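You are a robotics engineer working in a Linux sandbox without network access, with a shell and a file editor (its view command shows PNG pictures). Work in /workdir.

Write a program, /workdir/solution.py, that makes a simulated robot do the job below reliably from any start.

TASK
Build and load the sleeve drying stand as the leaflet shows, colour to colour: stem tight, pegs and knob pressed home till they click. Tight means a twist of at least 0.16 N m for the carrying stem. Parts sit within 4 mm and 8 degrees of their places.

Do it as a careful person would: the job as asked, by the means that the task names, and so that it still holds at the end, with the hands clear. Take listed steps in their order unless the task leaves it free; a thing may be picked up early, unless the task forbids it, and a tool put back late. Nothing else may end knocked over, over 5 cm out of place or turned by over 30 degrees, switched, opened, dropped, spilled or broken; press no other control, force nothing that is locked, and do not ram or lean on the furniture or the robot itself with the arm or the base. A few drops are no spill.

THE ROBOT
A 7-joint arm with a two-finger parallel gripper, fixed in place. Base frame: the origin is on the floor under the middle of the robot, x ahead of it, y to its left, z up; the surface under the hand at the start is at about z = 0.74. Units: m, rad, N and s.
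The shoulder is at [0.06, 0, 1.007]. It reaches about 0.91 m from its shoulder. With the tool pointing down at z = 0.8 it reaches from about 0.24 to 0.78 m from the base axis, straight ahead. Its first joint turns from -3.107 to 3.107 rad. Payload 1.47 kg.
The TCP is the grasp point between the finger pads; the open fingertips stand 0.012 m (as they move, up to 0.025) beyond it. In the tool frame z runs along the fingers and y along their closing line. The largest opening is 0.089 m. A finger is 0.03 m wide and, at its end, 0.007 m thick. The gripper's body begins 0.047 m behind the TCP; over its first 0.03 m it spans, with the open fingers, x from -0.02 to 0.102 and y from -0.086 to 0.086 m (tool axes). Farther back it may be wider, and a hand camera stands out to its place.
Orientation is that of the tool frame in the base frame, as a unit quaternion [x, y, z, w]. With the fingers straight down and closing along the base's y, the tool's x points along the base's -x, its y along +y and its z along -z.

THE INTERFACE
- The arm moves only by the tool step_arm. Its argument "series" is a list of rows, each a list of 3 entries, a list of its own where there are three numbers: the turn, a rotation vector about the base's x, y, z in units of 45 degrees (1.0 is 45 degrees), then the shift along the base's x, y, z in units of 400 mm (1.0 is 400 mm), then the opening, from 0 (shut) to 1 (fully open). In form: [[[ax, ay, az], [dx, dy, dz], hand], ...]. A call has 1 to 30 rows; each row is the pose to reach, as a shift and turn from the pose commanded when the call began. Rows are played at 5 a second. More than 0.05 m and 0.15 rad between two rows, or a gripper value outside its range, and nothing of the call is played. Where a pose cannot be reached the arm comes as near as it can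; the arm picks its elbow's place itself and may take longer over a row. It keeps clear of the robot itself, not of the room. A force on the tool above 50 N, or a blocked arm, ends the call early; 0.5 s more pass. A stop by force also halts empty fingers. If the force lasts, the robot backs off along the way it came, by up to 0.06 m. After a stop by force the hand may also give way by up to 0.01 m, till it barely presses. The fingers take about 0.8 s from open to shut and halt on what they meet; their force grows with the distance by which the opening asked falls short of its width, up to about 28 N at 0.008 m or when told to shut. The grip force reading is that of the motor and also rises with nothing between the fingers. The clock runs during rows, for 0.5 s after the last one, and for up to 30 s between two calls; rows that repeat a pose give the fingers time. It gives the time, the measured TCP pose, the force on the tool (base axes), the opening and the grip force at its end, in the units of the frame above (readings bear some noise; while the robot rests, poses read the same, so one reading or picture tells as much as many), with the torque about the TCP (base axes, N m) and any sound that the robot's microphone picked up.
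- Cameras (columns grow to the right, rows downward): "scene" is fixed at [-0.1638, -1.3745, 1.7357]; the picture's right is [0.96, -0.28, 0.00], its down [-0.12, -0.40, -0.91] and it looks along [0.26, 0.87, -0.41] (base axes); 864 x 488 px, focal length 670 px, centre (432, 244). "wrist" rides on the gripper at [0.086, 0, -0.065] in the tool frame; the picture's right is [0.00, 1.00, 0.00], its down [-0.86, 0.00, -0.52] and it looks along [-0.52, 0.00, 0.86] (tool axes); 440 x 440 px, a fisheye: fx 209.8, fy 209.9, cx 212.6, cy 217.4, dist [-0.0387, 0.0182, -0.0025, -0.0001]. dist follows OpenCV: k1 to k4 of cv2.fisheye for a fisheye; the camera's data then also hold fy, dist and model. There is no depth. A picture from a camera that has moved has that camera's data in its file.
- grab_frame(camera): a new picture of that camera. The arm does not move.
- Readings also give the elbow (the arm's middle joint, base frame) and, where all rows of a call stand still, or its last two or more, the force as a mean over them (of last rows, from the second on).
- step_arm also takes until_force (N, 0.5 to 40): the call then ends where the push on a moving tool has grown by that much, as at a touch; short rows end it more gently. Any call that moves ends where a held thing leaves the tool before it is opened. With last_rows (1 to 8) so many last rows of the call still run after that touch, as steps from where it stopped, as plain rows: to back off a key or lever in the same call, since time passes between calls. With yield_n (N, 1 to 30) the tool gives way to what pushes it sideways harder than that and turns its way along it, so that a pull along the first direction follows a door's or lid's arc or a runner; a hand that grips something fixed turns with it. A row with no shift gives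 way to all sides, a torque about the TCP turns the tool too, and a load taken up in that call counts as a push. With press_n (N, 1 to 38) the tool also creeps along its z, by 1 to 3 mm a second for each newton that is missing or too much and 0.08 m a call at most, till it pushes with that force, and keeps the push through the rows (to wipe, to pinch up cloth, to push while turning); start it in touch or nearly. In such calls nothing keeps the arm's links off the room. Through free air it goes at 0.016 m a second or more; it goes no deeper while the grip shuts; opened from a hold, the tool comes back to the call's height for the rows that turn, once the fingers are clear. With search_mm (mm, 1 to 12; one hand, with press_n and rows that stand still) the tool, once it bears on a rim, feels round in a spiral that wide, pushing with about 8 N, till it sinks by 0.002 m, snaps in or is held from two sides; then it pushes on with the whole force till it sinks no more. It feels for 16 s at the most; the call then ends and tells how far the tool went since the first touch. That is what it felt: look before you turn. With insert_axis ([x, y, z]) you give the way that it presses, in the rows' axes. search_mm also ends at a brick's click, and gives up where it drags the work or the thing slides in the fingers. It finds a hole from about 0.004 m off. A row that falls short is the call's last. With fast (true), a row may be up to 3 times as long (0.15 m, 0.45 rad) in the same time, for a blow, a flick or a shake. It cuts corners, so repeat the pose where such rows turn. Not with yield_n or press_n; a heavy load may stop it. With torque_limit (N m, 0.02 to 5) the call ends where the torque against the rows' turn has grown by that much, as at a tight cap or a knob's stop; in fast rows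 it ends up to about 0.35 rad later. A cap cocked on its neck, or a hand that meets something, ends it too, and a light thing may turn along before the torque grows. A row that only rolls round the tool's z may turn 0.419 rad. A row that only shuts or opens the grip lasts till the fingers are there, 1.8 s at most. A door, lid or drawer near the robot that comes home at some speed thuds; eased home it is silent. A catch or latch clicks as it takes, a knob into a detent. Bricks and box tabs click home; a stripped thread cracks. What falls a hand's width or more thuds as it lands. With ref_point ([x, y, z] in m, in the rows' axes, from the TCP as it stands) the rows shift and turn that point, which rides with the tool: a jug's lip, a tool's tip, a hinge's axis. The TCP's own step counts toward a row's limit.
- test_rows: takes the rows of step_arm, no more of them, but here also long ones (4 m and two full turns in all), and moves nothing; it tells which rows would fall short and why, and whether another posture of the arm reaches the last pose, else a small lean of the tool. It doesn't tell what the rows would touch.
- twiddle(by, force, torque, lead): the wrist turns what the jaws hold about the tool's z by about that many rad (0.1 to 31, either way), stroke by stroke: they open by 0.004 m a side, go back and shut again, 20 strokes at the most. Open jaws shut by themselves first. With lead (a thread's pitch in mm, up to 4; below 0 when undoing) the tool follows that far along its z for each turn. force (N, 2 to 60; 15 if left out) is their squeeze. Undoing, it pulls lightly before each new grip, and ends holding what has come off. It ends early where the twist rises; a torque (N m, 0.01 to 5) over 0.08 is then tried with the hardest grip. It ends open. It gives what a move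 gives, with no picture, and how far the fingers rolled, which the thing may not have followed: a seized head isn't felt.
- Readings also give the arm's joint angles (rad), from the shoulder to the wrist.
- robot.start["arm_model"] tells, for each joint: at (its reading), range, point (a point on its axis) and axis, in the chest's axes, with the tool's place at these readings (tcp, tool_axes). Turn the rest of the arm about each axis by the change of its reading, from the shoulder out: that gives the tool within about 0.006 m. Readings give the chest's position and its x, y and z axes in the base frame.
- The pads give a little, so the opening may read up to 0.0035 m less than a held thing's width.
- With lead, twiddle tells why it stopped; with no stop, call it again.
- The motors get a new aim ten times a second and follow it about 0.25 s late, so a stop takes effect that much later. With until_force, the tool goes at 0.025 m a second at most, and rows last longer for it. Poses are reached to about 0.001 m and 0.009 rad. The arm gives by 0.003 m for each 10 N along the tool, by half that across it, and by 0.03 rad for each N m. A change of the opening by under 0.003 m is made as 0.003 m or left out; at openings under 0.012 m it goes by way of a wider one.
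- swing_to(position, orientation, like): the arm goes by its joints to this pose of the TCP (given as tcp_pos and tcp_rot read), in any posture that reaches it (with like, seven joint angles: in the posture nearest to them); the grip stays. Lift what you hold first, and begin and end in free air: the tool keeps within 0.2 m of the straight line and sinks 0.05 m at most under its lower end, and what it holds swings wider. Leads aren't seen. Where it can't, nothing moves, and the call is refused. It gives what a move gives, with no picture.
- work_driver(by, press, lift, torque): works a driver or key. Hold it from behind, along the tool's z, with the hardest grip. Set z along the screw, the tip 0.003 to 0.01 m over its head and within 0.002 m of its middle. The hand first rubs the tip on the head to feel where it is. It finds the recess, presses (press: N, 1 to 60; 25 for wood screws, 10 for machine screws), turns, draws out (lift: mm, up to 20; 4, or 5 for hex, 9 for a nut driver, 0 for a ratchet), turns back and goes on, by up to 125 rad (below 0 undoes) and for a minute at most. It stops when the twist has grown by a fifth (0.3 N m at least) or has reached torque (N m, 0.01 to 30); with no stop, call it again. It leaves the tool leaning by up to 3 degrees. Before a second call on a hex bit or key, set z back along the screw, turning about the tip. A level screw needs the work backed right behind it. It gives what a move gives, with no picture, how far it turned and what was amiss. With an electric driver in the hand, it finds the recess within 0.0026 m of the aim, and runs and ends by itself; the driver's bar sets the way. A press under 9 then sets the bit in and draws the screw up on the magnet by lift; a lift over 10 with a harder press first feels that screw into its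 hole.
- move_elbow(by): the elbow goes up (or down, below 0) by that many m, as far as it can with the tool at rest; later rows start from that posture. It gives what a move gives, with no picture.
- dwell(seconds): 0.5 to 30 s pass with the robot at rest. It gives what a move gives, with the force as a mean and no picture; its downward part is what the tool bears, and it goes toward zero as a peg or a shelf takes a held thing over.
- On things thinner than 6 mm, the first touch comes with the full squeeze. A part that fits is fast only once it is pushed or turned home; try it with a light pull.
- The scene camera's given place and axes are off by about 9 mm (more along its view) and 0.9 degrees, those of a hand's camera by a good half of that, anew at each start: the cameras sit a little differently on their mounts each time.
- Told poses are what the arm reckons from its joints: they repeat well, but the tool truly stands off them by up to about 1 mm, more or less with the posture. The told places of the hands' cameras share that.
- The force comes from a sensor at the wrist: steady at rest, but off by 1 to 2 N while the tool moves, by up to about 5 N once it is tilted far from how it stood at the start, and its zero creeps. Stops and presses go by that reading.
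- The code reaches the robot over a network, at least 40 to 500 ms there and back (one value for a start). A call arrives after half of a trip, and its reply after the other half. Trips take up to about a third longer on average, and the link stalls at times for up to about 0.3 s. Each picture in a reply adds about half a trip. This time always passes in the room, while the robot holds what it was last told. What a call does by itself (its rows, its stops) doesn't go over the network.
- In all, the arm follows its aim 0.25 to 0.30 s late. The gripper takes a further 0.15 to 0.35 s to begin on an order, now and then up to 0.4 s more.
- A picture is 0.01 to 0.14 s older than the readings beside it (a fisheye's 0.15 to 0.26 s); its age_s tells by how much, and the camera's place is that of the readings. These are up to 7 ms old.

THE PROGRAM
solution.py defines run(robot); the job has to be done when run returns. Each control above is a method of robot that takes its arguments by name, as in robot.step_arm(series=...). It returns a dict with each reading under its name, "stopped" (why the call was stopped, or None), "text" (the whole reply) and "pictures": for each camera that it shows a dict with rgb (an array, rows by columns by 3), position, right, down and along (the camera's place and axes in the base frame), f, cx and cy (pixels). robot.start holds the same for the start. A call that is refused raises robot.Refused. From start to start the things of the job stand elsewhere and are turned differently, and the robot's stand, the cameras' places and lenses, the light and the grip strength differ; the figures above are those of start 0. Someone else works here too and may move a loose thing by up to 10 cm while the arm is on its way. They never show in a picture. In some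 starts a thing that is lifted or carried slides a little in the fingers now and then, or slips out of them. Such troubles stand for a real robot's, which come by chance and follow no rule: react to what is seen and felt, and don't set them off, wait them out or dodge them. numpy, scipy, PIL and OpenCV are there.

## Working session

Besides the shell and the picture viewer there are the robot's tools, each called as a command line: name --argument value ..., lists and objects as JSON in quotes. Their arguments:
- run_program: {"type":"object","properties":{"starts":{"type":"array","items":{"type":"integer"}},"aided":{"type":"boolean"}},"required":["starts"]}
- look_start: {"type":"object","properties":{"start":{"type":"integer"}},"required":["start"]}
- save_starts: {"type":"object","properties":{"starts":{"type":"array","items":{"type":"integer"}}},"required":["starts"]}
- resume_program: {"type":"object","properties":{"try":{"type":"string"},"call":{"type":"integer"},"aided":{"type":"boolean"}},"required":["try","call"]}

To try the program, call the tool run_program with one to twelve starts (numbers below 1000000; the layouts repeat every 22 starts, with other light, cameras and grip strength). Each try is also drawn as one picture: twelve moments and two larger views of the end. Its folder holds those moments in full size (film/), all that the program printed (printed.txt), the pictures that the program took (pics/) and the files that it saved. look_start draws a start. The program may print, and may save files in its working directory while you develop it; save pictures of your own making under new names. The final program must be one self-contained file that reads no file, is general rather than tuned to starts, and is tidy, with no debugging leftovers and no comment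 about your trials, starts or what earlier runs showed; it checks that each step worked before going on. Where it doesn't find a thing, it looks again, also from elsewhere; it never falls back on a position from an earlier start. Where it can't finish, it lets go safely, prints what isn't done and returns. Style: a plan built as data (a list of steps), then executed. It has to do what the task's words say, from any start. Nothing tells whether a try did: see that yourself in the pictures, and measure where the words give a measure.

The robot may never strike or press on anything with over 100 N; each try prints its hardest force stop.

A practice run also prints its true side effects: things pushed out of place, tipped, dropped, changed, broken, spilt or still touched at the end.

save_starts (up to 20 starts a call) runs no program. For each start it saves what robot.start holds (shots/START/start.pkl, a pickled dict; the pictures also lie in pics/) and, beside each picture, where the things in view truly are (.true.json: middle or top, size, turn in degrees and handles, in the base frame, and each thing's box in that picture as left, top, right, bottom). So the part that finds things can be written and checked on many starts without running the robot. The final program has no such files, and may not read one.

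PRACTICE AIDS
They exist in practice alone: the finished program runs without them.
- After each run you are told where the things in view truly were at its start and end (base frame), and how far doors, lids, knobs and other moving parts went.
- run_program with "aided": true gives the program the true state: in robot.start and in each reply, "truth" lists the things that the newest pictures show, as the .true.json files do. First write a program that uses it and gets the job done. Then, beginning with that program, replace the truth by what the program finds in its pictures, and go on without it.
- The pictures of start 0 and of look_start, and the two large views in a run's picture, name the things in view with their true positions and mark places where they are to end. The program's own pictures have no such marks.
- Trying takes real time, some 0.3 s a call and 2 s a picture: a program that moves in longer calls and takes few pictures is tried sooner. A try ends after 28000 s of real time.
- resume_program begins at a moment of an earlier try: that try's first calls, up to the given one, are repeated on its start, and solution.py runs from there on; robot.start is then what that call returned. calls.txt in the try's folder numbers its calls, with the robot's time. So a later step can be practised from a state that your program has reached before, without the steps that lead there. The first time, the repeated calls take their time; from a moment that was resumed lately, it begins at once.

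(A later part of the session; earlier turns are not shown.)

```bash
cd /workdir; cat src/c_camera.py src/d_shapes.py
```

```text
# ------------------------------------------------------------------------------- pictures

@dataclass
class Lens:
    """What has been learnt about the wrist camera: turn, shift, focal length, middle, bend."""
    errors: np.ndarray = field(default_factory=lambda: np.zeros(10))
    balance: np.ndarray = field(default_factory=lambda: np.ones(3, np.float32))


class View:
    """A wrist picture with the geometry of the camera."""

    def __init__(self, picture, lens, tool, width, load=()):
        self.picture, self.lens, self.tool = picture, lens, tool
        self.rgb = cv2.GaussianBlur(picture["rgb"].astype(np.float32), (0, 0), 0.6)
        self.told = pose(picture["position"])
        self.told[:3, :3] = np.transpose([picture[name] for name in ("right", "down", "along")])
        self.adjust()
        rows, columns = self.rgb.shape[:2]
        rays = self.rays(grid(np.arange(0, rows, 2.0), np.arange(0, columns, 2.0))[..., ::-1])
        blocked = rays @ axis_of(self.frame) < np.cos(60 * DEG)
        for solid, grow in [(s, 2 * MM) for s in fingers(width) + list(load)] + [(HAND_BODY[0], 5 * MM)]:
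            blocked |= solid.at(tool).hides(self.eye, self.eye + rays, grow)
        self.free = cv2.resize(np.float32(~blocked), (columns, rows))

    def adjust(self):
        """Takes over the newest calibration."""
        errors, told = self.lens.errors, self.picture
        self.frame = self.told @ pose(errors[3:6], errors[:3])
        self.eye = place_of(self.frame)
        self.focal = np.array([told["f"], told["fy"]]) * (1 + errors[6])
        self.middle = np.array([told["cx"], told["cy"]]) + errors[7:9]
        self.bend = np.r_[np.add(told["dist"], [errors[9], 0, 0, 0])[::-1], 1]
        self.maps = {}

    def project(self, points):
        local = (points - self.eye) @ self.frame[:3, :3]
        across = np.sqrt(local[..., 0] ** 2 + local[..., 1] ** 2) + 1e-12
        angle = np.arctan2(across, local[..., 2])
        scale = angle * np.polyval(self.bend, angle ** 2) / across
        return self.middle + self.focal * local[..., :2] * scale[..., None]

    def rays(self, pixels):
        flat = (pixels - self.middle) / self.focal
        angle = radius = norm(flat, axis=-1, keepdims=True)
        for _ in range(5):
            angle = radius / np.polyval(self.bend, angle ** 2)
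        return np.concatenate([unit(flat) * np.sin(angle), np.cos(angle)], -1) @ self.frame[:3, :3].T

    def on_level(self, pixels, height):
        rays = self.rays(pixels)
        return self.eye + rays * (height - self.eye[2]) / rays[..., 2:]

    def likeness(self, colour):
        """For each pixel, from 0 to 1, how well it matches the named colour."""
        if colour not in self.maps:
            self.maps[colour] = likeness(self.rgb * self.lens.balance, colour)
        return self.maps[colour]

    def hint(self, colour):
        """The likeness; for greys, only where it stands out from its surroundings."""
        if colour not in GREYS:
            return self.likeness(colour)
        around = cv2.medianBlur(self.picture["rgb"], 41).astype(np.float32)
        contrast = np.abs(np.log((self.rgb + 6) / (around + 6))).max(-1)
        return self.likeness(colour) * np.clip(contrast / 0.12 - 0.6, 0, 1)


def read(image, pixels, method=cv2.INTER_LINEAR):
    """The image's values at these pixel places; 0 outside it."""
    flat = pixels.reshape(-1, 2).astype(np.float32)
    block = np.resize(flat, (len(flat) // 256 + 1, 256, 2))
    values = cv2.remap(image, block, None, method).reshape((-1,) + image.shape[2:])
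    return values[:len(flat)].reshape(pixels.shape[:-1] + image.shape[2:])


BOARD_RGB = np.array([150, 119, 82])
# Colours as ranges of: redness, log(red / green); warmth, log(green / blue);
# light, log(brightness / the board's); and depth, green - blue.
COLOURS = {
    "wood": dict(redness=(0.10, 0.36), warmth=(0.20, 0.62), light=(-0.9, 0.8)),
    "yellow": dict(redness=(0.0, 0.38), warmth=(0.33, 9), depth=(62, 999)),
    "green": dict(redness=(-0.6, 0.04), warmth=(0.14, 0.85), light=(-1.2, 9), depth=(0, 80)),
    "blue": dict(redness=(-0.9, -0.02), warmth=(-0.7, 0.02), light=(-1.0, 9)),
    "pink": dict(redness=(0.2, 0.75), warmth=(-0.4, 0.14), light=(-1.2, 9)),
    "red": dict(redness=(0.56, 9), warmth=(0.0, 0.65), light=(-1.5, 9)),
    "pale": dict(redness=(-0.03, 0.19), warmth=(-0.04, 0.28), light=(-0.45, 9)),
    "dark": dict(redness=(-0.3, 0.2), warmth=(-0.3, 0.28), light=(-9, -0.2)),
    "steel": dict(redness=(-0.2, 0.4), warmth=(-0.2, 0.9), light=(-9, -0.12)),
}
GREYS = ("pale", "steel")


def likeness(rgb, colour):
    red, green, blue = np.moveaxis(rgb + 6, -1, 0)
    measures = dict(redness=(np.log(red / green), 0.08), warmth=(np.log(green / blue), 0.12),
                    light=(np.log((rgb.max(-1) + 6) / 156), 0.25), depth=(green - blue, 20))
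    inside = [np.minimum(measures[name][0] - low, high - measures[name][0]) / measures[name][1]
              for name, (low, high) in COLOURS[colour].items()]
    return np.clip(0.5 + np.min(inside, 0), 0, 1).astype(np.float32)


def colours_at(views, points):
    """The middle colour that the views show at each point, and where any of them sees it."""
    pixels = [view.project(points) for view in views]
    seen = np.array([read(view.free, at) > 0.9 for view, at in zip(views, pixels)])
    colours = np.array([read(view.rgb, at) for view, at in zip(views, pixels)])
    colours[~seen] = 999
    middle = (np.maximum(seen.sum(0), 1) - 1) // 2
    median = np.take_along_axis(np.sort(colours, 0), middle[None, ..., None], 0)[0]
    return median * views[0].lens.balance, seen.any(0)


def find_rectangle(points, evidence, size, border):
    """The level rectangle with most evidence inside and least round it, and its score up to 1."""
    spacing = norm(points[1, 0] - points[0, 0])
    count = int((norm(size) / 2 + border) / spacing)
    offsets = grid(*[np.arange(-count, count + 1) * spacing] * 2)
    best = (None, -np.inf)
    for yaw in np.arange(-90, 90, 2) * DEG:
        beyond = (np.abs(offsets @ spin(Z, yaw)[:2, :2]) - np.divide(size, 2)).max(-1)
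        inner, outer = beyond < 0, (beyond >= 0) & (beyond < border)
        kernel = np.float32(inner / inner.sum() - outer / outer.sum())
        scores = cv2.filter2D(np.float32(evidence), -1, kernel, borderType=cv2.BORDER_CONSTANT)
        if scores.max() > best[1]:
            best = (pose(points.reshape(-1, 3)[scores.argmax()], yaw * Z), scores.max())
    return best


def find_board(views):
    points = grid(steps(0.1, 1.0, 0.01), steps(-0.8, 0.8, 0.01), [TABLE_Z + 0.009])[:, :, 0]
    colours, seen = colours_at(views, points)
    return find_rectangle(points, (likeness(colours, "wood") - 0.5) * seen, (0.34, 0.8), 0.035)


def grain(view, points):
    """The picture's fine pattern as it falls on these points, and where that is bare wood."""
    at = view.project(points)
    wood = cv2.morphologyEx(view.likeness("wood"), cv2.MORPH_CLOSE, np.ones((7, 7))) * view.free
    usable = (read(wood, at) > 0.5) & (norm(points - view.eye, axis=-1) < 0.42)
    level = read(np.log(view.rgb.mean(2) + 10), at, cv2.INTER_CUBIC)
    pattern = cv2.GaussianBlur(level, (0, 0), 1.2) - cv2.GaussianBlur(level, (0, 0), 3.6)
    return pattern, cv2.erode(np.uint8(usable), np.ones((9, 9)))


def grain_matches(views, board, reach, size=40):
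    """Patches of wood grain seen twice: view and pixel of each sighting, and the match's weight."""
    points = grid(steps(-0.18, 0.18, MM), steps(-0.41, 0.41, MM), [0])[:, :, 0] @ board[:3, :3].T + place_of(board)
    patterns, usable = zip(*(grain(view, points) for view in views))
    for i, j in product(*(range(reach, n - size - reach, size * 2 // 3) for n in points.shape[:2])):
        patch = np.s_[i:i + size, j:j + size]
        middle = points[patch].mean((0, 1))
        seeing = sorted((k for k in range(len(views)) if usable[k][patch].all()),
                        key=lambda k: norm(views[k].eye - middle))
        for k in seeing[1:]:
            scores = cv2.matchTemplate(patterns[k][i - reach:i + size + reach, j - reach:j + size + reach],
                                       patterns[seeing[0]][patch], cv2.TM_CCOEFF_NORMED)
            a, b = np.unravel_index(scores.argmax(), scores.shape)
            if scores[a, b] < 0.55 or min(a, b) == 0 or max(a, b) == 2 * reach:
                continue
            peak = scores[a - 1:a + 2, b - 1:b + 2].astype(float)
            slope = np.array([peak[2, 1] - peak[0, 1], peak[1, 2] - peak[1, 0]]) / 2
            skew = (peak[0, 2] + peak[2, 0] - peak[0, 0] - peak[2, 2]) / 4
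            sharpness = np.array([[2 * peak[1, 1] - peak[0, 1] - peak[2, 1], skew],
                                  [skew, 2 * peak[1, 1] - peak[1, 0] - peak[1, 2]]])
            if np.linalg.eigvalsh(sharpness)[0] > 0.005:
                offset = np.array([a, b]) - reach + np.linalg.solve(sharpness, slope)
                yield ((seeing[0], k),
                       (views[seeing[0]].project(middle), views[k].project(middle + board[:3, :2] @ offset * MM)),
                       np.linalg.cholesky(sharpness / 0.15).T @ board[:2, :2].T)


def calibrate(views, board):
    """Adjusts the lens till the views agree on the wood grain; returns the board at its true height."""
    lens, rough = views[0].lens, board
    colours, seen = colours_at(views, apply(board, box((-130, 130), (-350, 350), (0, 0)).skin(0.02)))
    lens.balance = np.float32(lens.balance * BOARD_RGB / np.median(colours[seen], 0))
    spread = np.array([0.01] * 3 + [0.005] * 3 + [0.02, 3, 3, 0.02, 0.005])

    def adopt(values):
        lens.errors = values[:10] * spread[:10]
        for view in views:
            view.adjust()
        return nudged(rough, Z * values[10] * spread[10])

    def disagreement(values):
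        height, spots = place_of(adopt(values))[2], np.zeros(pixels.shape)
        for k, view in enumerate(views):
            spots[pairs == k] = view.on_level(pixels[pairs == k], height)[:, :2]
        return np.r_[(weights @ (spots[:, 0] - spots[:, 1])[..., None]).ravel() / (0.2 * MM), values]

    values = np.zeros(11)
    for reach in (12, 4):
        matches = list(grain_matches(views, adopt(values), reach))
        if len(matches) < 30:
            raise Trouble("the board's grain is too faint to check the camera on")
        pairs, pixels, weights = map(np.array, zip(*matches))
        values = least_squares(disagreement, values, loss="soft_l1").x
    return adopt(values)


# ------------------------------------------------------------------------------- shapes

def turned_edges(profile, x=0, y=0):
    """Edges of a turned shape, from (radius, height) corners in mm, counted up the outside.

    Each row is a point, the normals of the two faces that meet there, and whether the edge
    shows as a crease; otherwise it shows only as an outline.
    """
    corners = np.array(profile, float)
    runs = unit(np.diff(corners, axis=0))
    rows = []
    for (radius, height), before, after in zip(corners[1:], runs, runs[1:]):
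        if before[0] * after[1] > before[1] * after[0]:
            out = circle(int(12 + radius))
            faces = [out * run[1] - Z * run[0] for run in (before, after)]
            rows.append(np.c_[(out * radius + [x, y, height]) * MM, faces[0], faces[1], np.ones(len(out))])
    return np.vstack(rows)


def square_edges(half_x, half_y, heights, outward=1, spacing=8):
    """Edges of a rectangular wall, in the same form; heights holds (height, up or down)."""
    rows = []
    for (height, facing), side, (out, run) in product(heights, (1, -1), ((X, Y), (Y, X))):
        half = np.array([half_x, half_y, 0])
        points = side * out * half + np.outer(steps(4 - run @ half, run @ half - 4, spacing), run) + Z * height
        rows.append(np.c_[points * MM, np.tile(np.r_[side * outward * out, facing * Z, 1], (len(points), 1))])
    return np.vstack(rows)


def outline_only(edges):
    return edges * np.r_[np.ones(9), 0]


@dataclass(eq=False)
class Shape:
    """What the camera and the hand need to know of a thing. Its origin is the middle of its base."""
    solids: list
    edges: np.ndarray
    drums: tuple = ()       # (radius, from, to) in mm of the round walls on its axis

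    def at(self, frame):
        return [solid.at(frame) for solid in self.solids]

    def skin(self, spacing=6 * MM):
        return np.vstack([solid.skin(spacing) for solid in self.solids])

    @property
    def middle(self):
        return Z * max(top for _, _, top in self.drums) * MM / 2

    @property
    def radius(self):
        return max(self.drums)[0] * MM

    def facing(self, eye):
        """Points on the edges that face an eye at this place, and the edges' directions."""
        points, first, second, crease = np.split(self.edges, [3, 6, 9], axis=1)
        fronts = sum((((eye - points) * face).sum(1) > 0).astype(int) for face in (first, second))
        shown = (fronts == 1) | ((fronts == 2) & (crease[:, 0] > 0))
        found = [(points[shown], unit(np.cross(first, second))[shown])]
        for (radius, low, high), side in product(self.drums, (1, -1)):
            if high - low > 8 and norm(eye[:2]) > radius * MM:
                bearing = np.arctan2(eye[1], eye[0]) + side * np.arccos(radius * MM / norm(eye[:2]))
                line = (np.outer(steps(low + 3, high - 3, 5), Z) + spin(Z, bearing)[:3, 0] * radius) * MM
                found.append((line, np.tile(Z, (len(line), 1))))
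        return map(np.vstack, zip(*found))


def turned_shape(profile, drums):
    return Shape([drum(*measures) for measures in drums], turned_edges(profile), drums)


SOCKETS = [(36, 58), (36, -58), (-36, 58), (-36, -58)]
PLATE_HOLES = [(7, x, y) for x, y in SOCKETS] + [(4.5, x, y) for x in (-44, -22, 22, 44) for y in (-26, 26)]

BOARD = Shape([box((-170, 170), (-400, 400), (-9, 0))], square_edges(170, 400, [(0, 1)], spacing=20))
FOOT = Shape(
    [box((-72, 72), (-100, 100), (0, 16)), drum(4, 16, 54)] + [drum(11.5, 16, 22, *at) for at in SOCKETS],
    np.vstack([square_edges(72, 100, [(16, 1), (0, -1)]), square_edges(69, 97, [(16, 1)], outward=-1)]
              + [turned_edges([(11.5, 9), (11.5, 22), (6.3, 22), (6.3, 9)], *at) for at in SOCKETS]))
PLATE = Shape(
    [box((-56, 56), (-84, 84), (0, 4)), drum(14, 4, 20)],
    np.vstack([outline_only(square_edges(56, 84, [(4, 1), (0, -1)])),
               turned_edges([(14, 4), (14, 20), (5, 20), (5, 4)])]
              + [outline_only(turned_edges([(r + 1, 4), (r, 4), (r, 0), (r + 1, 0)], x, y))
                 for r, x, y in PLATE_HOLES]),
    ((14, 4, 20),))
STEM = turned_shape([(0, 0), (9, 0), (9, 75), (13.3, 75), (13.3, 99), (4, 99), (4, 110), (0, 110)],
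                    ((9, 0, 75), (13.3, 75, 99), (4, 99, 110)))
KNOB = turned_shape([(0, 0), (10.5, 0), (10.5, 16), (18, 16), (18, 25.6), (13, 31), (0, 31)],
                    ((10.5, 0, 16), (18, 16, 25.6), (13.5, 25.6, 31)))
PEG = turned_shape([(0, 0), (6, 0), (6, 115), (0, 115)], ((6, 0, 115),))
COLLAR = turned_shape([(7, 5), (7, 0), (19, 0), (19, 10), (7, 10), (7, 5)], ((19, 0, 10),))
SLEEVE = turned_shape([(7.2, 9), (7.2, 0), (17.8, 0), (20, 2.2), (20, 97.8), (17.8, 100), (7.2, 100), (7.2, 9)],
                      ((20, 0, 100),))


# ------------------------------------------------------------------------------- measuring

def in_sight(view, points, solids, grow):
    seen = read(view.free, view.project(points)) > 0.9
    for solid in solids:
        seen &= ~solid.hides(view.eye, points, grow)
    return seen


def edge_hits(view, shape, frame, blockers, reach):
    """Looks across the shape's edges for those in the picture.

    Gives the edge points in the shape's frame, the pixels found, the edges' normals in the
    picture, and for which points an edge was found.
    """
    local, runs = shape.facing(apply(inv(frame), view.eye[None])[0])
    points = apply(frame, local)
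    seen = in_sight(view, points, shape.at(frame), -0.8 * MM) & in_sight(view, points, blockers, -0.5 * MM)
    local, points, runs = local[seen], points[seen], runs[seen] @ frame[:3, :3].T
    pixels = view.project(points)
    along = unit(view.project(points + 0.1 * MM * runs) - pixels)
    normals = along[:, ::-1] * [1, -1]
    offsets = np.arange(-reach - 1, reach + 1.01, 0.5)
    across = pixels[:, None] + offsets[:, None] * normals[:, None]
    colours = np.sqrt(sum(read(view.rgb, across + k * along[:, None]) for k in (-1, 0, 1)) / 3 + 4)
    change = norm(colours[:, 2:] - colours[:, :-2], axis=2)
    left, centre, right = change[:, :-2], change[:, 1:-1], change[:, 2:]
    peaks = (centre >= left) & (centre > right) & (centre > 0.3)
    merit = peaks * np.sqrt(centre) * np.exp(-0.5 * (offsets[2:-2] / reach) ** 2)
    best = (np.arange(len(merit)), merit.argmax(1))
    fraction = (left - right)[best] / np.minimum((left + right - 2 * centre)[best], -1e-9) / 4
    return local, pixels + (offsets[2:-2][best[1]] + fraction)[:, None] * normals, normals, peaks[best]


def fit(views, shape, frame, leeway, blockers=(), reaches=(4, 3, 2, 1.5, 1.5), axes=np.eye(3)):
    """Moves the shape till its edges lie on those in the pictures.

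    Leeway is how far it may well be off, in mm and degrees along and round the given axes.
    Returns the frame, the share of the edges in sight that agree, and their number.
    """
    leeway = np.multiply(leeway, [MM] * 3 + [DEG] * 3)
    pivot = apply(frame, (shape.middle if shape.drums else 0 * Z)[None])[0]

    def moved(values):
        change = values * leeway
        return pose(pivot + change[..., :3] @ axes.T, change[..., 3:] @ axes.T) @ pose(-pivot) @ frame

    values, trials = np.zeros(6), np.vstack([np.zeros(6), 1e-3 * np.eye(6)])
    for reach in reaches:
        misses, total = [], 0
        for view in views:
            local, pixels, normals, found = edge_hits(view, shape, moved(values), blockers, reach)
            misses.append(((view.project(apply(moved(values + trials), local)) - pixels) * normals).sum(2)[:, found])
            total += len(found)
        misses = np.hstack(misses)
        rates, change = (misses[1:] - misses[0]) / 1e-3, np.zeros(6)
        for _ in range(5):
            left = misses[0] + change @ rates
            weights = 1 / (1 + (left / (0.25 * reach)) ** 2) / (0.3 ** 2 * (1 + total / len(views) / 30))
            change = -np.linalg.solve((rates * weights) @ rates.T + np.eye(6), (rates * weights) @ misses[0] + values)
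        values = values + change
    return moved(values), (np.abs(misses[0] + change @ rates) < 0.8).sum() / (total + 3), total


def nearest(views, point, count):
    """The closest views that have the point in their free field."""
    seeing = [view for view in views
              if read(view.free, view.project(point[None]))[0] > 0.9 and norm(view.eye - point) < 0.6]
    return sorted(seeing, key=lambda view: norm(view.eye - point))[:count]


def outline_score(views, shape, colour, middles, axes, blockers=(), depth=3 * MM):
    """From 0 to 1 for each pose of a turned shape: its colour just inside the outline, not outside."""
    rings = np.array([(radius, z) for radius, *ends in shape.drums for z in ends]) * MM - [0, shape.middle[2]]
    walls = np.array([(radius, z) for radius, low, high in shape.drums if high - low > 20
                      for z in np.linspace(low, high, (high - low) // 20 + 2)[1:-1]]).reshape(-1, 2)
    walls = np.tile(walls * MM - [0, shape.middle[2]], (2, 1))
    ways = np.vstack([circle(10), np.repeat([Y, -Y], len(walls) // 2, axis=0)])
    sides = np.c_[ways[:, 1] > -0.1, ways[:, 1] < 0.1]
    total, weight = 0, 0
    for view in views:
        sight = unit(middles - view.eye)
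        side = unit(np.cross(axes, sight))
        out = ways[:, :1] * np.cross(sight, side)[:, None] + ways[:, 1:2] * side[:, None]
        rise = (out * axes[:, None]).sum(-1, keepdims=True)
        rims = rings[(np.sqrt(np.abs(1 - rise ** 2)) * rings[:, 0] + rise * rings[:, 1]).argmax(-1)]
        rims[:, 10:] = walls
        edge = middles[:, None] + rims[..., :1] * unit(out - rise * axes[:, None]) + rims[..., 1:] * axes[:, None]
        step = max(depth, 2.2 * norm(middles[0] - view.eye) / view.focal[0])
        inside = edge - min(step, 0.7 * shape.radius) * out
        inner, outer = view.project(inside), view.project(edge + step * out)
        seen = np.minimum(read(view.free, inner), read(view.free, outer))
        for solid in blockers:
            seen *= ~solid.hides(view.eye, inside, 0)
        contrast = np.abs(np.log((read(view.rgb, inner) + 6) / (read(view.rgb, outer) + 6))).max(-1)
        differs = np.clip(contrast / 0.2 - 0.2, 0, 1)
        if colour not in GREYS:
            differs = np.maximum(0.5 * differs, 1 - read(view.likeness(colour), outer))
        halves = (seen * read(view.likeness(colour), inner) * differs) @ sides / (seen @ sides + 0.01)
        total += np.sqrt(halves.prod(1)) * seen.mean(1)
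        weight += seen.mean(1)
    return total / np.maximum(weight, 0.3 * len(views))


def frame_along(shape, middle, axis):
    return pose(middle, unit(np.cross(Z, axis) + 1e-9 * X) * angle_between(Z, axis)) @ pose(-shape.middle)


def climb(views, shape, colour, middle, axis, blockers):
    """Improves a rough pose by random trials; returns its frame and outline score."""
    random = np.random.default_rng(0)
    count, size = 120, norm([shape.middle[2], shape.radius])
    middles, axes = np.array([middle, middle]), np.array([axis, -axis])
    for spread in np.array([6, 4, 3, 2, 1.3]) * MM:
        parents = random.integers(len(middles), size=count)
        middles = np.vstack([middles, middles[parents] + random.normal(0, spread * 0.7, (count, 3))])
        axes = np.vstack([axes, unit(axes[parents] + random.normal(0, spread / size, (count, 3)))])
        scores = outline_score(views, shape, colour, middles, axes, blockers, min(3 * MM, 1 * MM + spread))
        best = np.argsort(-scores)[:8]
        middles, axes = middles[best], axes[best]
    return frame_along(shape, middles[0], axes[0]), scores.max()


def colour_votes(views, colour, cells):
    """For each cell of a grid, the share of the views that see this colour there."""
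    votes, seen = np.zeros((2,) + cells.shape[:-1], np.float32)
    for view in views:
        hint = view.hint(colour)
        for k, layer in enumerate(cells):
            at = view.project(layer)
            weight = read(view.free, at) * (norm(layer - view.eye, axis=-1) < 0.55)
            votes[k] += weight * read(hint, at)
            seen[k] += weight
    return votes / (np.maximum(seen, 2) + 0.3)


def sightings(views, shape, colour, low, high, blockers):
    """Rough middles and axes of a turned shape of this colour within a box, upright ones first."""
    random = np.random.default_rng(0)
    spacing = np.clip(0.3 * shape.radius, 4 * MM, 6 * MM)
    cells = grid(*(np.arange(a, b, spacing) for a, b in zip(low, high)))
    votes = colour_votes(views, colour, cells)
    votes[votes > 0.2] *= clearance(blockers, cells[votes > 0.2]) > 0
    chance = (votes[votes > 0.2] - 0.2).astype(float) ** 2
    if not len(chance):
        return
    middles = cells[votes > 0.2][random.choice(len(chance), 50000, p=chance / chance.sum())]
    upright = np.arange(len(middles)) < 15000
    axes = np.where(upright[:, None], Z, unit(random.normal(size=middles.shape) * [1, 1, 0.6]))
    side = unit(np.cross(axes, Z + 1e-3 * X))
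    ways = np.array([side, np.cross(axes, side), -side, -np.cross(axes, side)])

    def vote(height, radius):
        points = middles + axes * (height * MM - shape.middle[2]) + ways * radius * MM
        return map_coordinates(votes, np.moveaxis((points - low) / spacing, -1, 0), order=1).mean(0)

    rings = [(radius, z) for radius, *ends in shape.drums for z in steps(*ends, 25)]
    merit = sum(vote(z, 0.5 * radius) - vote(z, radius + 9) for radius, z in rings) / len(rings)
    merit -= 0.2 * vote(2 * shape.middle[2] / MM + 12, 0)
    for left, count in ((merit * upright, 4), (merit * ~upright, 8)):
        for _ in range(count):
            best = left.argmax()
            if left[best] > 0.08:
                yield middles[best], axes[best]
                left[clearance(shape.at(frame_along(shape, middles[best], axes[best])), middles) < 0.012] = 0
```

```bash
cd /workdir; cat src/e_world.py
```

```text
# ------------------------------------------------------------------------------- the things on the table

@dataclass(eq=False)
class Kind:
    """A kind of part. Measures are in mm; seat, rest and entry are heights of its base over the foot's."""
    name: str
    shape: Shape
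    width: float        # across the grip
    zone: tuple         # the stretch of its axis where it is gripped
    seat: float         # when it is home
    rest: float         # when it is put on, before it is screwed or pressed
    entry: float        # where it begins to engage
    slide: float = 0    # how far above its rest it may be let go
    either_end: bool = False


KINDS = {kind.name: kind for kind in (
    Kind("plate", PLATE, 28, (4, 20), seat=22, rest=22, entry=54),
    Kind("stem", STEM, 27, (75, 99), seat=42, rest=47, entry=54),
    Kind("knob", KNOB, 36, (16, 25.6), seat=142, rest=143, entry=152),
    Kind("peg", PEG, 12, (0, 115), seat=8, rest=9, entry=26, either_end=True),
    Kind("collar", COLLAR, 38, (0, 10), seat=26.5, rest=26.5, entry=123, slide=50, either_end=True),
    Kind("sleeve", SLEEVE, 40, (3, 97), seat=36.5, rest=36.5, entry=123, slide=35, either_end=True),
)}
MARK_COLOURS = ("yellow", "green", "pink", "blue")


@dataclass(eq=False)
class Part:
    kind: Kind
    colour: str
    frame: np.ndarray = None    # None while it is not known where it is
    last_seen: np.ndarray = None
    sure: float = 0
    studied: bool = False       # measured from close by
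    mounted: bool = False
    fast: bool = False          # clicked home or screwed tight

    @property
    def name(self):
        return f"{self.colour} {self.kind.name}" if self.colour in MARK_COLOURS else self.kind.name

    @property
    def shape(self):
        return self.kind.shape

    @property
    def middle(self):
        return apply(self.frame, self.shape.middle[None])[0]

    def lose(self):
        self.last_seen, self.frame, self.studied = self.middle, None, False


def find_leaflet(views, board):
    """Solids round the leaning leaflet: its plane is the one on which the views agree about the print."""
    random = np.random.default_rng(0)
    views = nearest(views, apply(board, np.array([[0.26, 0, 0.06]]))[0], 7)
    prints = []
    for view in views:
        light = (view.rgb * view.lens.balance).min(2)
        paper = cv2.morphologyEx(light, cv2.MORPH_CLOSE, np.ones((45, 45)))
        prints.append(cv2.GaussianBlur(np.clip(1 - light / (paper + 1), 0, 0.6) * (paper > 140), (0, 0), 1))

    def planes(guesses):
        x, y, yaw, lean = guesses.T
        return board @ pose(np.c_[x, y, 0 * x - 0.009], np.outer(yaw, Z)) @ spin(Y, lean)

    sheet = grid([0], steps(-0.2, 0.2, 0.01), steps(0.01, 0.2, 0.01)).reshape(-1, 3)
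    guesses = np.array([[0.24, 0, 0, 30 * DEG]])
    for turn in range(10):
        count = 150 if turn else 800
        changes = random.normal(size=(count, 4)) * [0.05, 0.08, 0.1, 0.05] * 0.7 ** turn
        guesses = np.vstack([guesses, guesses[random.integers(len(guesses), size=count)] + changes])
        guesses = guesses.clip([0.15, -0.13, -0.3, 22 * DEG], [0.38, 0.13, 0.3, 40 * DEG])
        pixels = [view.project(apply(planes(guesses), sheet)) for view in views]
        seen = np.array([read(view.free, at) for view, at in zip(views, pixels)])
        ink = np.array([read(image, at) for image, at in zip(prints, pixels)])
        seen /= seen.sum(0) + 0.5
        mean = (seen * ink).sum(0)
        guesses = guesses[np.argsort((2 * (seen * np.abs(ink - mean)).sum(0) - mean).mean(1))[:8]]
    plane, across = planes(guesses)[0], np.arange(-0.34, 0.341, 0.005)
    colours, _ = colours_at(views, apply(plane, grid([0], across, steps(0.01, 0.2, 0.005))[0]))
    sides = np.sqrt(np.median(norm(colours[2:] - colours[:-2], axis=2).clip(0, 60), axis=1))
    plane = plane @ pose(Y * across[(sides[:-84] + sides[84:]).argmax() + 43])
    return [box((0, 90), (-215, 215), (0, 310)).at(plane)]


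class World:
    """Where everything is believed to be."""

    def __init__(self):
        self.board = self.foot = None
        self.fixtures, self.clutter = [], []
        self.sockets = {}
        self.parts = [Part(KINDS[kind], colour) for kind, colours in (
            ("plate", ["dark"]), ("sleeve", MARK_COLOURS), ("collar", MARK_COLOURS), ("knob", ["red"]),
            ("peg", ["pale"] * 4), ("stem", ["steel"])) for colour in colours]

    def solids(self, *without):
        things = [part.shape.at(part.frame) for part in self.parts if part.frame is not None and part not in without]
        return sum(things, self.fixtures + ([] if self.foot is None else FOOT.at(self.foot)))

    def airspace(self):
        """What a swing keeps clear of: all that is known, and the height of an upright part anywhere."""
        return self.solids() + [box((150, 1300), (-900, 900), (0, TABLE_Z / MM + (115 if self.fixtures else 160)))]

    def learn_fixtures(self, views, board):
        self.board = fit(views, BOARD, board, (15, 15, 0, 0, 0, 3), reaches=(12, 8, 4, 2, 1.5))[0]
        table = box((-600, 800), (-900, 900), (-100, -9))
        self.fixtures = [table.at(self.board)] + BOARD.at(self.board) + find_leaflet(views, self.board)
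        self.clutter = [box((175, 600), (-600, 600), (-9, 62)).at(self.board)]

    def note_holders(self):
        """Pegs that stand, stand in holders."""
        self.fixtures += [drum(12, 0, 20).at(self.standing(part.middle)) for part in self.parts
                          if part.shape is PEG and part.frame is not None and abs(axis_of(part.frame)[2]) > 0.99]

    def note_obstacle(self, tool, width):
        """Remembers that the fingertips met something here."""
        self.fixtures += [tip.at(tool @ pose(0.01 * Z)) for tip in fingers(width)[:2]]

    def bench(self, spacing, height):
        """A level grid over the board and the table round it."""
        x, y, z = place_of(self.board)
        return grid(steps(x - 0.23, x + 0.33, spacing), steps(y - 0.55, y + 0.55, spacing), [z + height])[:, :, 0]

    def find_foot(self, views):
        points = self.bench(0.004, 0.008)
        colours, seen = colours_at(views, points)
        on_board = BOARD.at(self.board)[0].distance(points) < 0.01
        rough, _ = find_rectangle(points, (0.5 - likeness(colours, "wood")) * seen * on_board, (0.144, 0.2), 0.02)
        mounted = [part for part in self.parts if part.mounted]
        rough = nudged(rough, -0.008 * Z)
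        cover = [solid for part in mounted for solid in part.shape.at(rough @ inv(self.foot) @ part.frame)]
        foot, agreement, _ = fit(nearest(views, place_of(rough), 8), FOOT, rough, (5, 5, 0.5, 0, 0, 3),
                                 cover, (6, 4, 3, 2, 1.5, 1.5))
        if agreement < 0.4:
            raise Trouble("the stand's foot was not found")
        for part in mounted:
            part.frame = foot @ inv(self.foot) @ part.frame
        self.foot = foot

    def read_marks(self, views):
        """Which socket belongs to which colour, by the marks on the foot's rim."""
        spots = np.array([[(np.sign(x) * 70.5, y + along, 16) for along in range(-12, 13, 3)] for x, y in SOCKETS])
        colours, _ = colours_at(nearest(views, place_of(self.foot), 6), apply(self.foot, spots * MM))
        match = np.array([likeness(colours, colour).mean(1) for colour in MARK_COLOURS])
        order = max(permutations(range(4)), key=lambda order: match[range(4), order].sum())
        if np.sort(match[range(4), order])[1] < 0.3:
            raise Trouble("the colour marks on the foot could not be read")
        self.sockets = {colour: SOCKETS[k] for colour, k in zip(MARK_COLOURS, order)}

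    def blockers(self, part, middle):
        """What may hide the part from the camera."""
        return [solid for solid in self.solids(part)[2:] if solid.distance(middle) < 0.15]

    def judge(self, part, views, frame, leeway, reaches=(3, 2, 1.5, 1.5), axes=np.eye(3)):
        """Fits the part from a rough pose; returns the frame, and from 0 to 1 how sure that is."""
        middle = apply(frame, part.shape.middle[None])[0]
        views, blockers = nearest(views, middle, 6), self.blockers(part, middle)
        if not views:
            return frame, 0
        frame, agreement, _ = fit(views, part.shape, frame, leeway, blockers, reaches, axes)
        if part.shape is PLATE:
            return frame, agreement
        middles = apply(frame, part.shape.middle[None])
        outline = outline_score(views, part.shape, part.colour, middles, axis_of(frame)[None], blockers, 2.5 * MM)[0]
        if DEBUG: print('      agreement %.2f outline %.2f'%(agreement,outline))  # DEV
        return frame, (agreement + 2 * outline) / 3

    def standing(self, middle):
        """A part's frame if it stood upright at that place, on the board or the table."""
        level = place_of(self.board)[2]
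        on_board = BOARD.at(self.board)[0].distance(np.r_[middle[:2], level]) < 1e-6
        return pose(np.r_[middle[:2], level - (0 if on_board else 0.009)])

    def poses_near(self, part, views, middle, axis):
        """Fitted poses with their merits: left free, and standing if that is nearly as good."""
        seeing = nearest(views, middle, 6)
        if seeing:
            frame, score = climb(seeing, part.shape, part.colour, middle, axis, self.blockers(part, middle))
            if score > 0.25:
                frame, sure = self.judge(part, views, frame, (3, 3, 3, 8, 8, 8))
                yield frame, sure
                stood = self.standing(apply(frame, part.shape.middle[None])[0])
                frame, sure = self.judge(part, views, stood, (3, 3, 0.6, 0, 0, 0))
                yield frame, sure + 0.03

    def plate_poses(self, part, views):
        for height in (0.004, 0.026):
            points = self.bench(0.004, height)
            colours, seen = colours_at(views, points)
            rough, _ = find_rectangle(points, (likeness(colours, "dark") - 0.5) * seen, (0.112, 0.168), 0.015)
            yield self.judge(part, views, nudged(rough, -0.004 * Z), (6, 6, 5, 4, 4, 4), (10, 8, 6, 4, 3, 2, 1.5, 1.5))

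    def search(self, part, views, around=None, reach=1.0, least=0.45):
        """Looks for the part in these views, within reach of a place if one is given."""
        corners = self.bench(2, 0)
        low, high = corners[0, 0] - 0.008 * Z, corners[-1, -1] + 0.13 * Z
        if around is not None:
            low, high = np.maximum(low, around - reach), np.minimum(high, around + reach)
        others = self.solids(part)
        if part.shape is PLATE:
            groups = [self.plate_poses(part, views)]
        else:
            groups = (self.poses_near(part, views, *rough)
                      for rough in sightings(views, part.shape, part.colour, low, high, others))
        part.frame, best = None, least
        for group in groups:
            for frame, sure in group:
                gap = clearance(others, apply(frame, part.shape.skin())).min()
                if DEBUG: print('   cand',part.name,apply(frame,part.shape.middle[None])[0].round(3),axis_of(frame).round(2),'%.2f gap %.1f'%(sure,gap/MM))  # DEV
                if abs(gap) < 0.45 * part.shape.radius + 1 * MM and sure > best:
                    part.frame, best = frame, sure
            if best > 0.68:
                break
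        part.sure, part.studied = best, reach < 0.1
        note('search', part.name, 'sure %.2f' % best, *([] if part.frame is None else [part.middle / MM, axis_of(part.frame)])) if around is not None else 0  # DEV
        return part.frame is not None


    def notice_changes(self, views, *without):
        """Marks as lost the loose parts that these views should show and do not, and returns them."""
        gone = []
        for part in self.parts:
            if part.frame is None or part.mounted or part in without:
                continue
            blockers, skin = self.blockers(part, part.middle), apply(part.frame, part.shape.skin(0.015))
            clear = [view for view in views if norm(view.eye - part.middle) < 0.36
                     and in_sight(view, skin, blockers, -2 * MM).mean() > 0.75]
            if clear:
                sure = self.judge(part, clear, part.frame, (1, 1, 1, 1, 1, 1), (2, 1.5))[1]
                if sure < 0.33:
                    note("  gone?", part.name, "%.2f" % sure)  # DEV
                    part.lose()
                    gone.append(part)
        return gone

    def in_fingers(self, part, view, expected):
        """The held part's frame as this view shows it, and how sure that is."""
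        tool, best = view.tool, (expected, 0)
        rough = [expected]
        pads = apply(tool, np.array([[0, 0, 0.012]]))[0]
        slides = grid(steps(-0.012, 0.012, 0.003), steps(-0.012, 0.024, 0.003), steps(-30, 30, 2.5) * DEG).reshape(-1, 3)
        frames = (pose(pads + slides[:, :2] @ tool[:3, [0, 2]].T, slides[:, 2:] * tool[:3, 1]) @ pose(-pads) @ expected)
        if part.shape is not PLATE:
            scores = outline_score([view], part.shape, part.colour, apply(frames, part.shape.middle[None])[:, 0], axis_of(frames))
            rough.append(frames[(scores - 0.02 * norm(slides / [0.006, 0.012, 0.2], axis=1)).argmax()])
        for frame, bonus in zip(rough, (0.05, 0)):
            frame, agreement, _ = fit([view], part.shape, frame, (1.5, 0.3, 3, 0.3, 3, 3), (), (4, 3, 2, 1.5, 1.5), tool[:3, :3])
            if agreement + bonus > best[1]:
                best = (frame, agreement + bonus)
        return best

    def seat_correction(self, view, seat, kind):
        """The shift that takes a seat to where this view shows it; None if the foot is not there."""
        cover = [solid for part in self.parts if part.frame is not None for solid in part.shape.at(part.frame)]
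        foot, agreement, count = fit([view], FOOT, self.foot, (1, 1, 0, 0, 0, 0.3), cover, (3, 2, 1.5, 1.5))
        correction = foot @ inv(self.foot)
        note("  foot", "%.2f %d" % (agreement, count), (place_of(correction @ seat) - place_of(seat)) / MM)  # DEV
        if count > 40 and agreement < 0.3:
            return None
        for part in self.parts:
            if (part.mounted and part.shape in (PEG, STEM) and norm((place_of(part.frame) - place_of(seat))[:2]) < 0.01):
                expected = correction @ part.frame
                frame, agreement, count = fit([view], part.shape, expected, (0.3, 0.3, 0, 0.7, 0.7, 0), self.blockers(part, part.middle), (3, 2, 1.5, 1.5))
                top = 2 * part.shape.middle[None]
                note("  post", "%.2f %d" % (agreement, count), (apply(frame, top) - apply(expected, top))[0] / MM)  # DEV
                if agreement > 0.5 and count > 20:
                    correction = pose((apply(frame, top) - apply(expected, top))[0] * [1, 1, 0]) @ correction
        return correction
```

```bash
cd /workdir; cat src/f_plan.py
```

```text
# ------------------------------------------------------------------------------- planning

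STAND_OFF = 0.055       # from a grip back to where the camera checks it
HOVER = 0.025           # between a held part and its entry while the camera checks both
BEARINGS = spin(Z, np.arange(24) * 15 * DEG)


def lean_of(tools):
    return angle_between(axis_of(tools), -Z)


def lean_cost(tools):
    return (lean_of(tools) / (30 * DEG)) ** 1.5


def grips(kind):
    """Tool poses in the part's frame, by lean, height and depth, and the length that the pads hold."""
    low, high = kind.zone
    heights = steps(low + 14, high - 14, 18) if high - low > 30 else [(low + high) / 2]
    depths = [14, 12, 10, 8, 6, 5, 4, 3.5, 3, 2.5, 2, 1, 0, -2, -4, -6, -8]
    lean, height, depth = np.moveaxis(grid(np.arange(-12, 12) * 15 * DEG, heights, depths), -1, 0)
    back = depth * MM - fingertip(kind.width * MM)
    tools = pose(height[..., None] * Z * MM) @ spin(Y, lean) @ POINTING_DOWN @ pose(back[..., None] * Z)
    line = apply(inv(tools), np.outer(np.arange(low + 0.25, high, 0.5), Z) * MM)
    behind_tip = fingertip(kind.width * MM) - line[..., 2]
    on_pad = (np.abs(line[..., 0]) < 14.5 * MM) & (behind_tip > 0.5 * MM) & (behind_tip < 36 * MM)
    return tools.reshape(-1, len(depths), 4, 4), on_pad.sum(-1).reshape(-1, len(depths)) * 0.5


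def equivalents(kind, frame):
    """The poses in which a part sits as well as in this one."""
    frames = frame @ (BEARINGS[::12] if kind.shape is PLATE else BEARINGS)
    if kind.either_end:
        return np.vstack([frames, frames @ pose(2 * kind.shape.middle, np.pi * X)])
    return frames


@dataclass
class Goal:
    """Where a part is to be let go: its frames there, from how high it comes down, how far it may slide."""
    frames: np.ndarray
    approach: float
    slide: float = 0


class Planner:
    """Chooses grips and ways that the arm can reach and that keep clear of the world."""

    def __init__(self, arm, world):
        self.arm, self.world, self.kinematics = arm, world, arm.kinematics

    def gaps(self, tools, width, solids, load=()):
        points, keep = hand_skin(round(width, 3))
        points = np.vstack([points, np.reshape(load, (-1, 3))])
        return (clearance(solids, apply(tools, points)) - np.pad(keep, (0, len(points) - len(keep)))).min(-1)

    def rate(self, tools, width, solids, ways):
        """The cost of working at each tool pose, with the straight ways to and from it; inf if ruled out."""
        costs = np.full(len(tools), np.inf)
        joints, able = self.kinematics.solve(tools)
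        for way in ways:
            further, reached = self.kinematics.solve(pose(way) @ tools, joints)
            able &= reached & (np.abs(further - joints).max(1) < 0.7)
        ground, things = solids[:2], solids[2:]
        points, keep = hand_skin(round(width, 3))
        able &= self.gaps(tools, width, ground) > 0.7 * MM
        able &= clearance(self.world.clutter, apply(tools, points[keep > 5 * MM])).min(1) > 0
        able &= self.kinematics.arm_clearance(solids, joints) > 0
        if able.any():
            passed = [pose(share * way) @ tools for way in ways for share in (0.3, 0.65, 1)]
            gap = np.min([self.gaps(poses[able], width, things) for poses in [tools] + passed], 0)
            joints = joints[able]
            strain = (np.maximum(np.abs(joints[:, 6]) - 2.2, 0) + 2 * np.maximum(0.9 - joints[:, 3], 0)
                      + 0.05 * np.abs(joints - self.arm.joints).max(1))
            costs[able] = np.where(gap > 1.5 * MM, 4 * np.maximum(1 - gap / 0.014, 0) ** 2 + strain, np.inf)
        return costs

    def placing(self, part, grip, goal):
        """The best (cost, part frame, height over it to let go at) for a part held in this grip."""
        frames = goal.frames[lean_of(goal.frames @ grip) < 95 * DEG]
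        best, solids = (np.inf, None, 0), self.world.solids(part)
        for gap in steps(0, goal.slide, 0.012):
            if len(frames) and gap / 0.04 < best[0]:
                tools = pose(gap * Z) @ frames @ grip
                costs = self.rate(tools, (part.kind.width + 8) * MM, solids, [(goal.approach - gap) * Z])
                costs += lean_cost(tools) + gap / 0.04
                if costs.min() < best[0]:
                    best = (costs.min(), frames[costs.argmin()], gap)
        return best

    def picking(self, part, goal, margin):
        """The best (cost, grip) from which the part can be brought to the goal, fingers open by the margin."""
        kind, solids = part.kind, self.world.solids(part)
        width = kind.width * MM + 2 * margin
        options, held = grips(kind)
        options = BEARINGS[:, None, None] @ options
        tips = np.vstack([tip.skin(0.016) for w in (kind.width * MM, width) for tip in fingers(w)[:2]])
        held = np.minimum(held, 26) * (self.gaps(options[0], width, kind.shape.solids) > 0.5 * MM)
        bearing, row = np.nonzero(lean_of(part.frame @ options[:, :, 0]) < 68 * DEG)
        options, held = options[bearing, row], held[row]
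        held = held * (clearance(solids[:2], apply(part.frame @ options, tips)).min(-1) > 1.2 * MM)
        options, held = options[np.arange(len(held)), held.argmax(1)], held.max(1)
        options, held = options[held >= 4], held[held >= 4]
        wanted = min(kind.zone[1] - kind.zone[0], 26)
        place_lean = np.min([lean_cost(frame @ options) for frame in goal.frames[::len(goal.frames) // 2]], 0)
        own = lean_cost(part.frame @ options) + 3 * (1 - held / wanted) ** 2
        order = np.argsort(own + place_lean)
        best, placed = (np.inf, None), {}
        for chunk in np.array_split(order, len(order) // 48 + 1):
            if not len(chunk) or (own + place_lean)[chunk[0]] > best[0]:
                break
            tools = part.frame @ options[chunk]
            costs = own[chunk] + self.rate(tools, width, solids, [-STAND_OFF * axis_of(tools), 0.04 * Z])
            for k in np.argsort(costs):
                if costs[k] + place_lean[chunk[k]] < best[0]:
                    grip = options[chunk[k]]
                    key = chunk[k] if kind.shape is PLATE else tuple(grip[2].round(4))
                    if key not in placed:
                        placed[key] = self.placing(part, grip, goal)[0]
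                    best = min(best, (costs[k] + placed[key], grip), key=lambda pair: pair[0])
        return best

    def from_above(self, point, width, *without):
        """The best upright tool pose with the fingertips at this point."""
        tools = pose(point + fingertip(width) * Z) @ BEARINGS @ POINTING_DOWN
        costs = self.rate(tools, width + 0.008, self.world.solids(*without), [0.04 * Z])
        if np.isinf(costs.min()):
            raise Trouble("the hand cannot get there from above")
        return tools[costs.argmin()]

    def viewpoint(self, target, bearing, slant, distance, load):
        """A reachable pose in free air, near the one asked for, from which to see the target."""
        turn, back, pull = grid(np.array([0, 25, -25]) * DEG, [0, 0.04, 0.08, 0.14], steps(0, 0.24, 0.03)).reshape(-1, 3).T
        tools = viewpoints(target, bearing + turn, slant + 0 * turn, distance + back)
        tools = pose(pull[:, None] * self.inward(tools)) @ tools
        able = self.kinematics.solve(tools)[1] & (self.gaps(tools, self.arm.width, self.world.airspace(), load) > 0.025)
        costs = np.where(able, 0.2 * np.abs(turn) + back + pull, np.inf)
        return tools[costs.argmin()] if able.any() else None

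    def inward(self, tools):
        return unit((self.kinematics.shoulder - place_of(tools)) * [1, 1, 0])

    def way_up(self, tool, joints, load, extra):
        """Poses that lead from this one straight up into free air, and the joint angles there."""
        tools = pose(np.outer(np.arange(0, 0.4, 0.01), Z)) @ tool
        free = self.gaps(tools, self.arm.width, self.world.airspace(), load) > 0.02
        tools = tools[:free.argmax() + extra + 1]
        solved, reached = self.kinematics.solve(tools, np.tile(joints, (len(tools), 1)))
        if reached[-1]:
            return [tools[-1]], solved[-1]
        drawn_in = pose(np.outer(steps(0.02, 0.2, 0.02), self.inward(tool))) @ tools[-1]
        solved, able = self.kinematics.solve(drawn_in, np.tile(joints, (len(drawn_in), 1)))
        if not able.any():
            raise Trouble("the arm cannot rise far enough there")
        return [tools[max(reached.argmin() - 1, 0)], drawn_in[able.argmax()]], solved[able.argmax()]

    def route(self, goal, load):
        """Straight moves up, the joint angles of a swing through free air, and straight moves down."""
        joints, reached = self.kinematics.solve(goal[None])
        if not reached[0]:
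            raise Trouble("the place is out of reach")
        solids = self.world.airspace()
        for extra in (0, 2, 5, 9, 14):
            up, first = self.way_up(self.arm.tool, self.arm.joints, load, extra)
            down, last = self.way_up(goal, joints[0], load, extra)
            between = np.linspace(first, last, 30)
            if (self.gaps(self.kinematics.forward(between)[0], self.arm.width, solids, load).min() > 0.012
                    and self.kinematics.arm_clearance(solids, between).min() > 0):
                return up, last, down[::-1] + [goal]
        raise Trouble("no free way was found")
```

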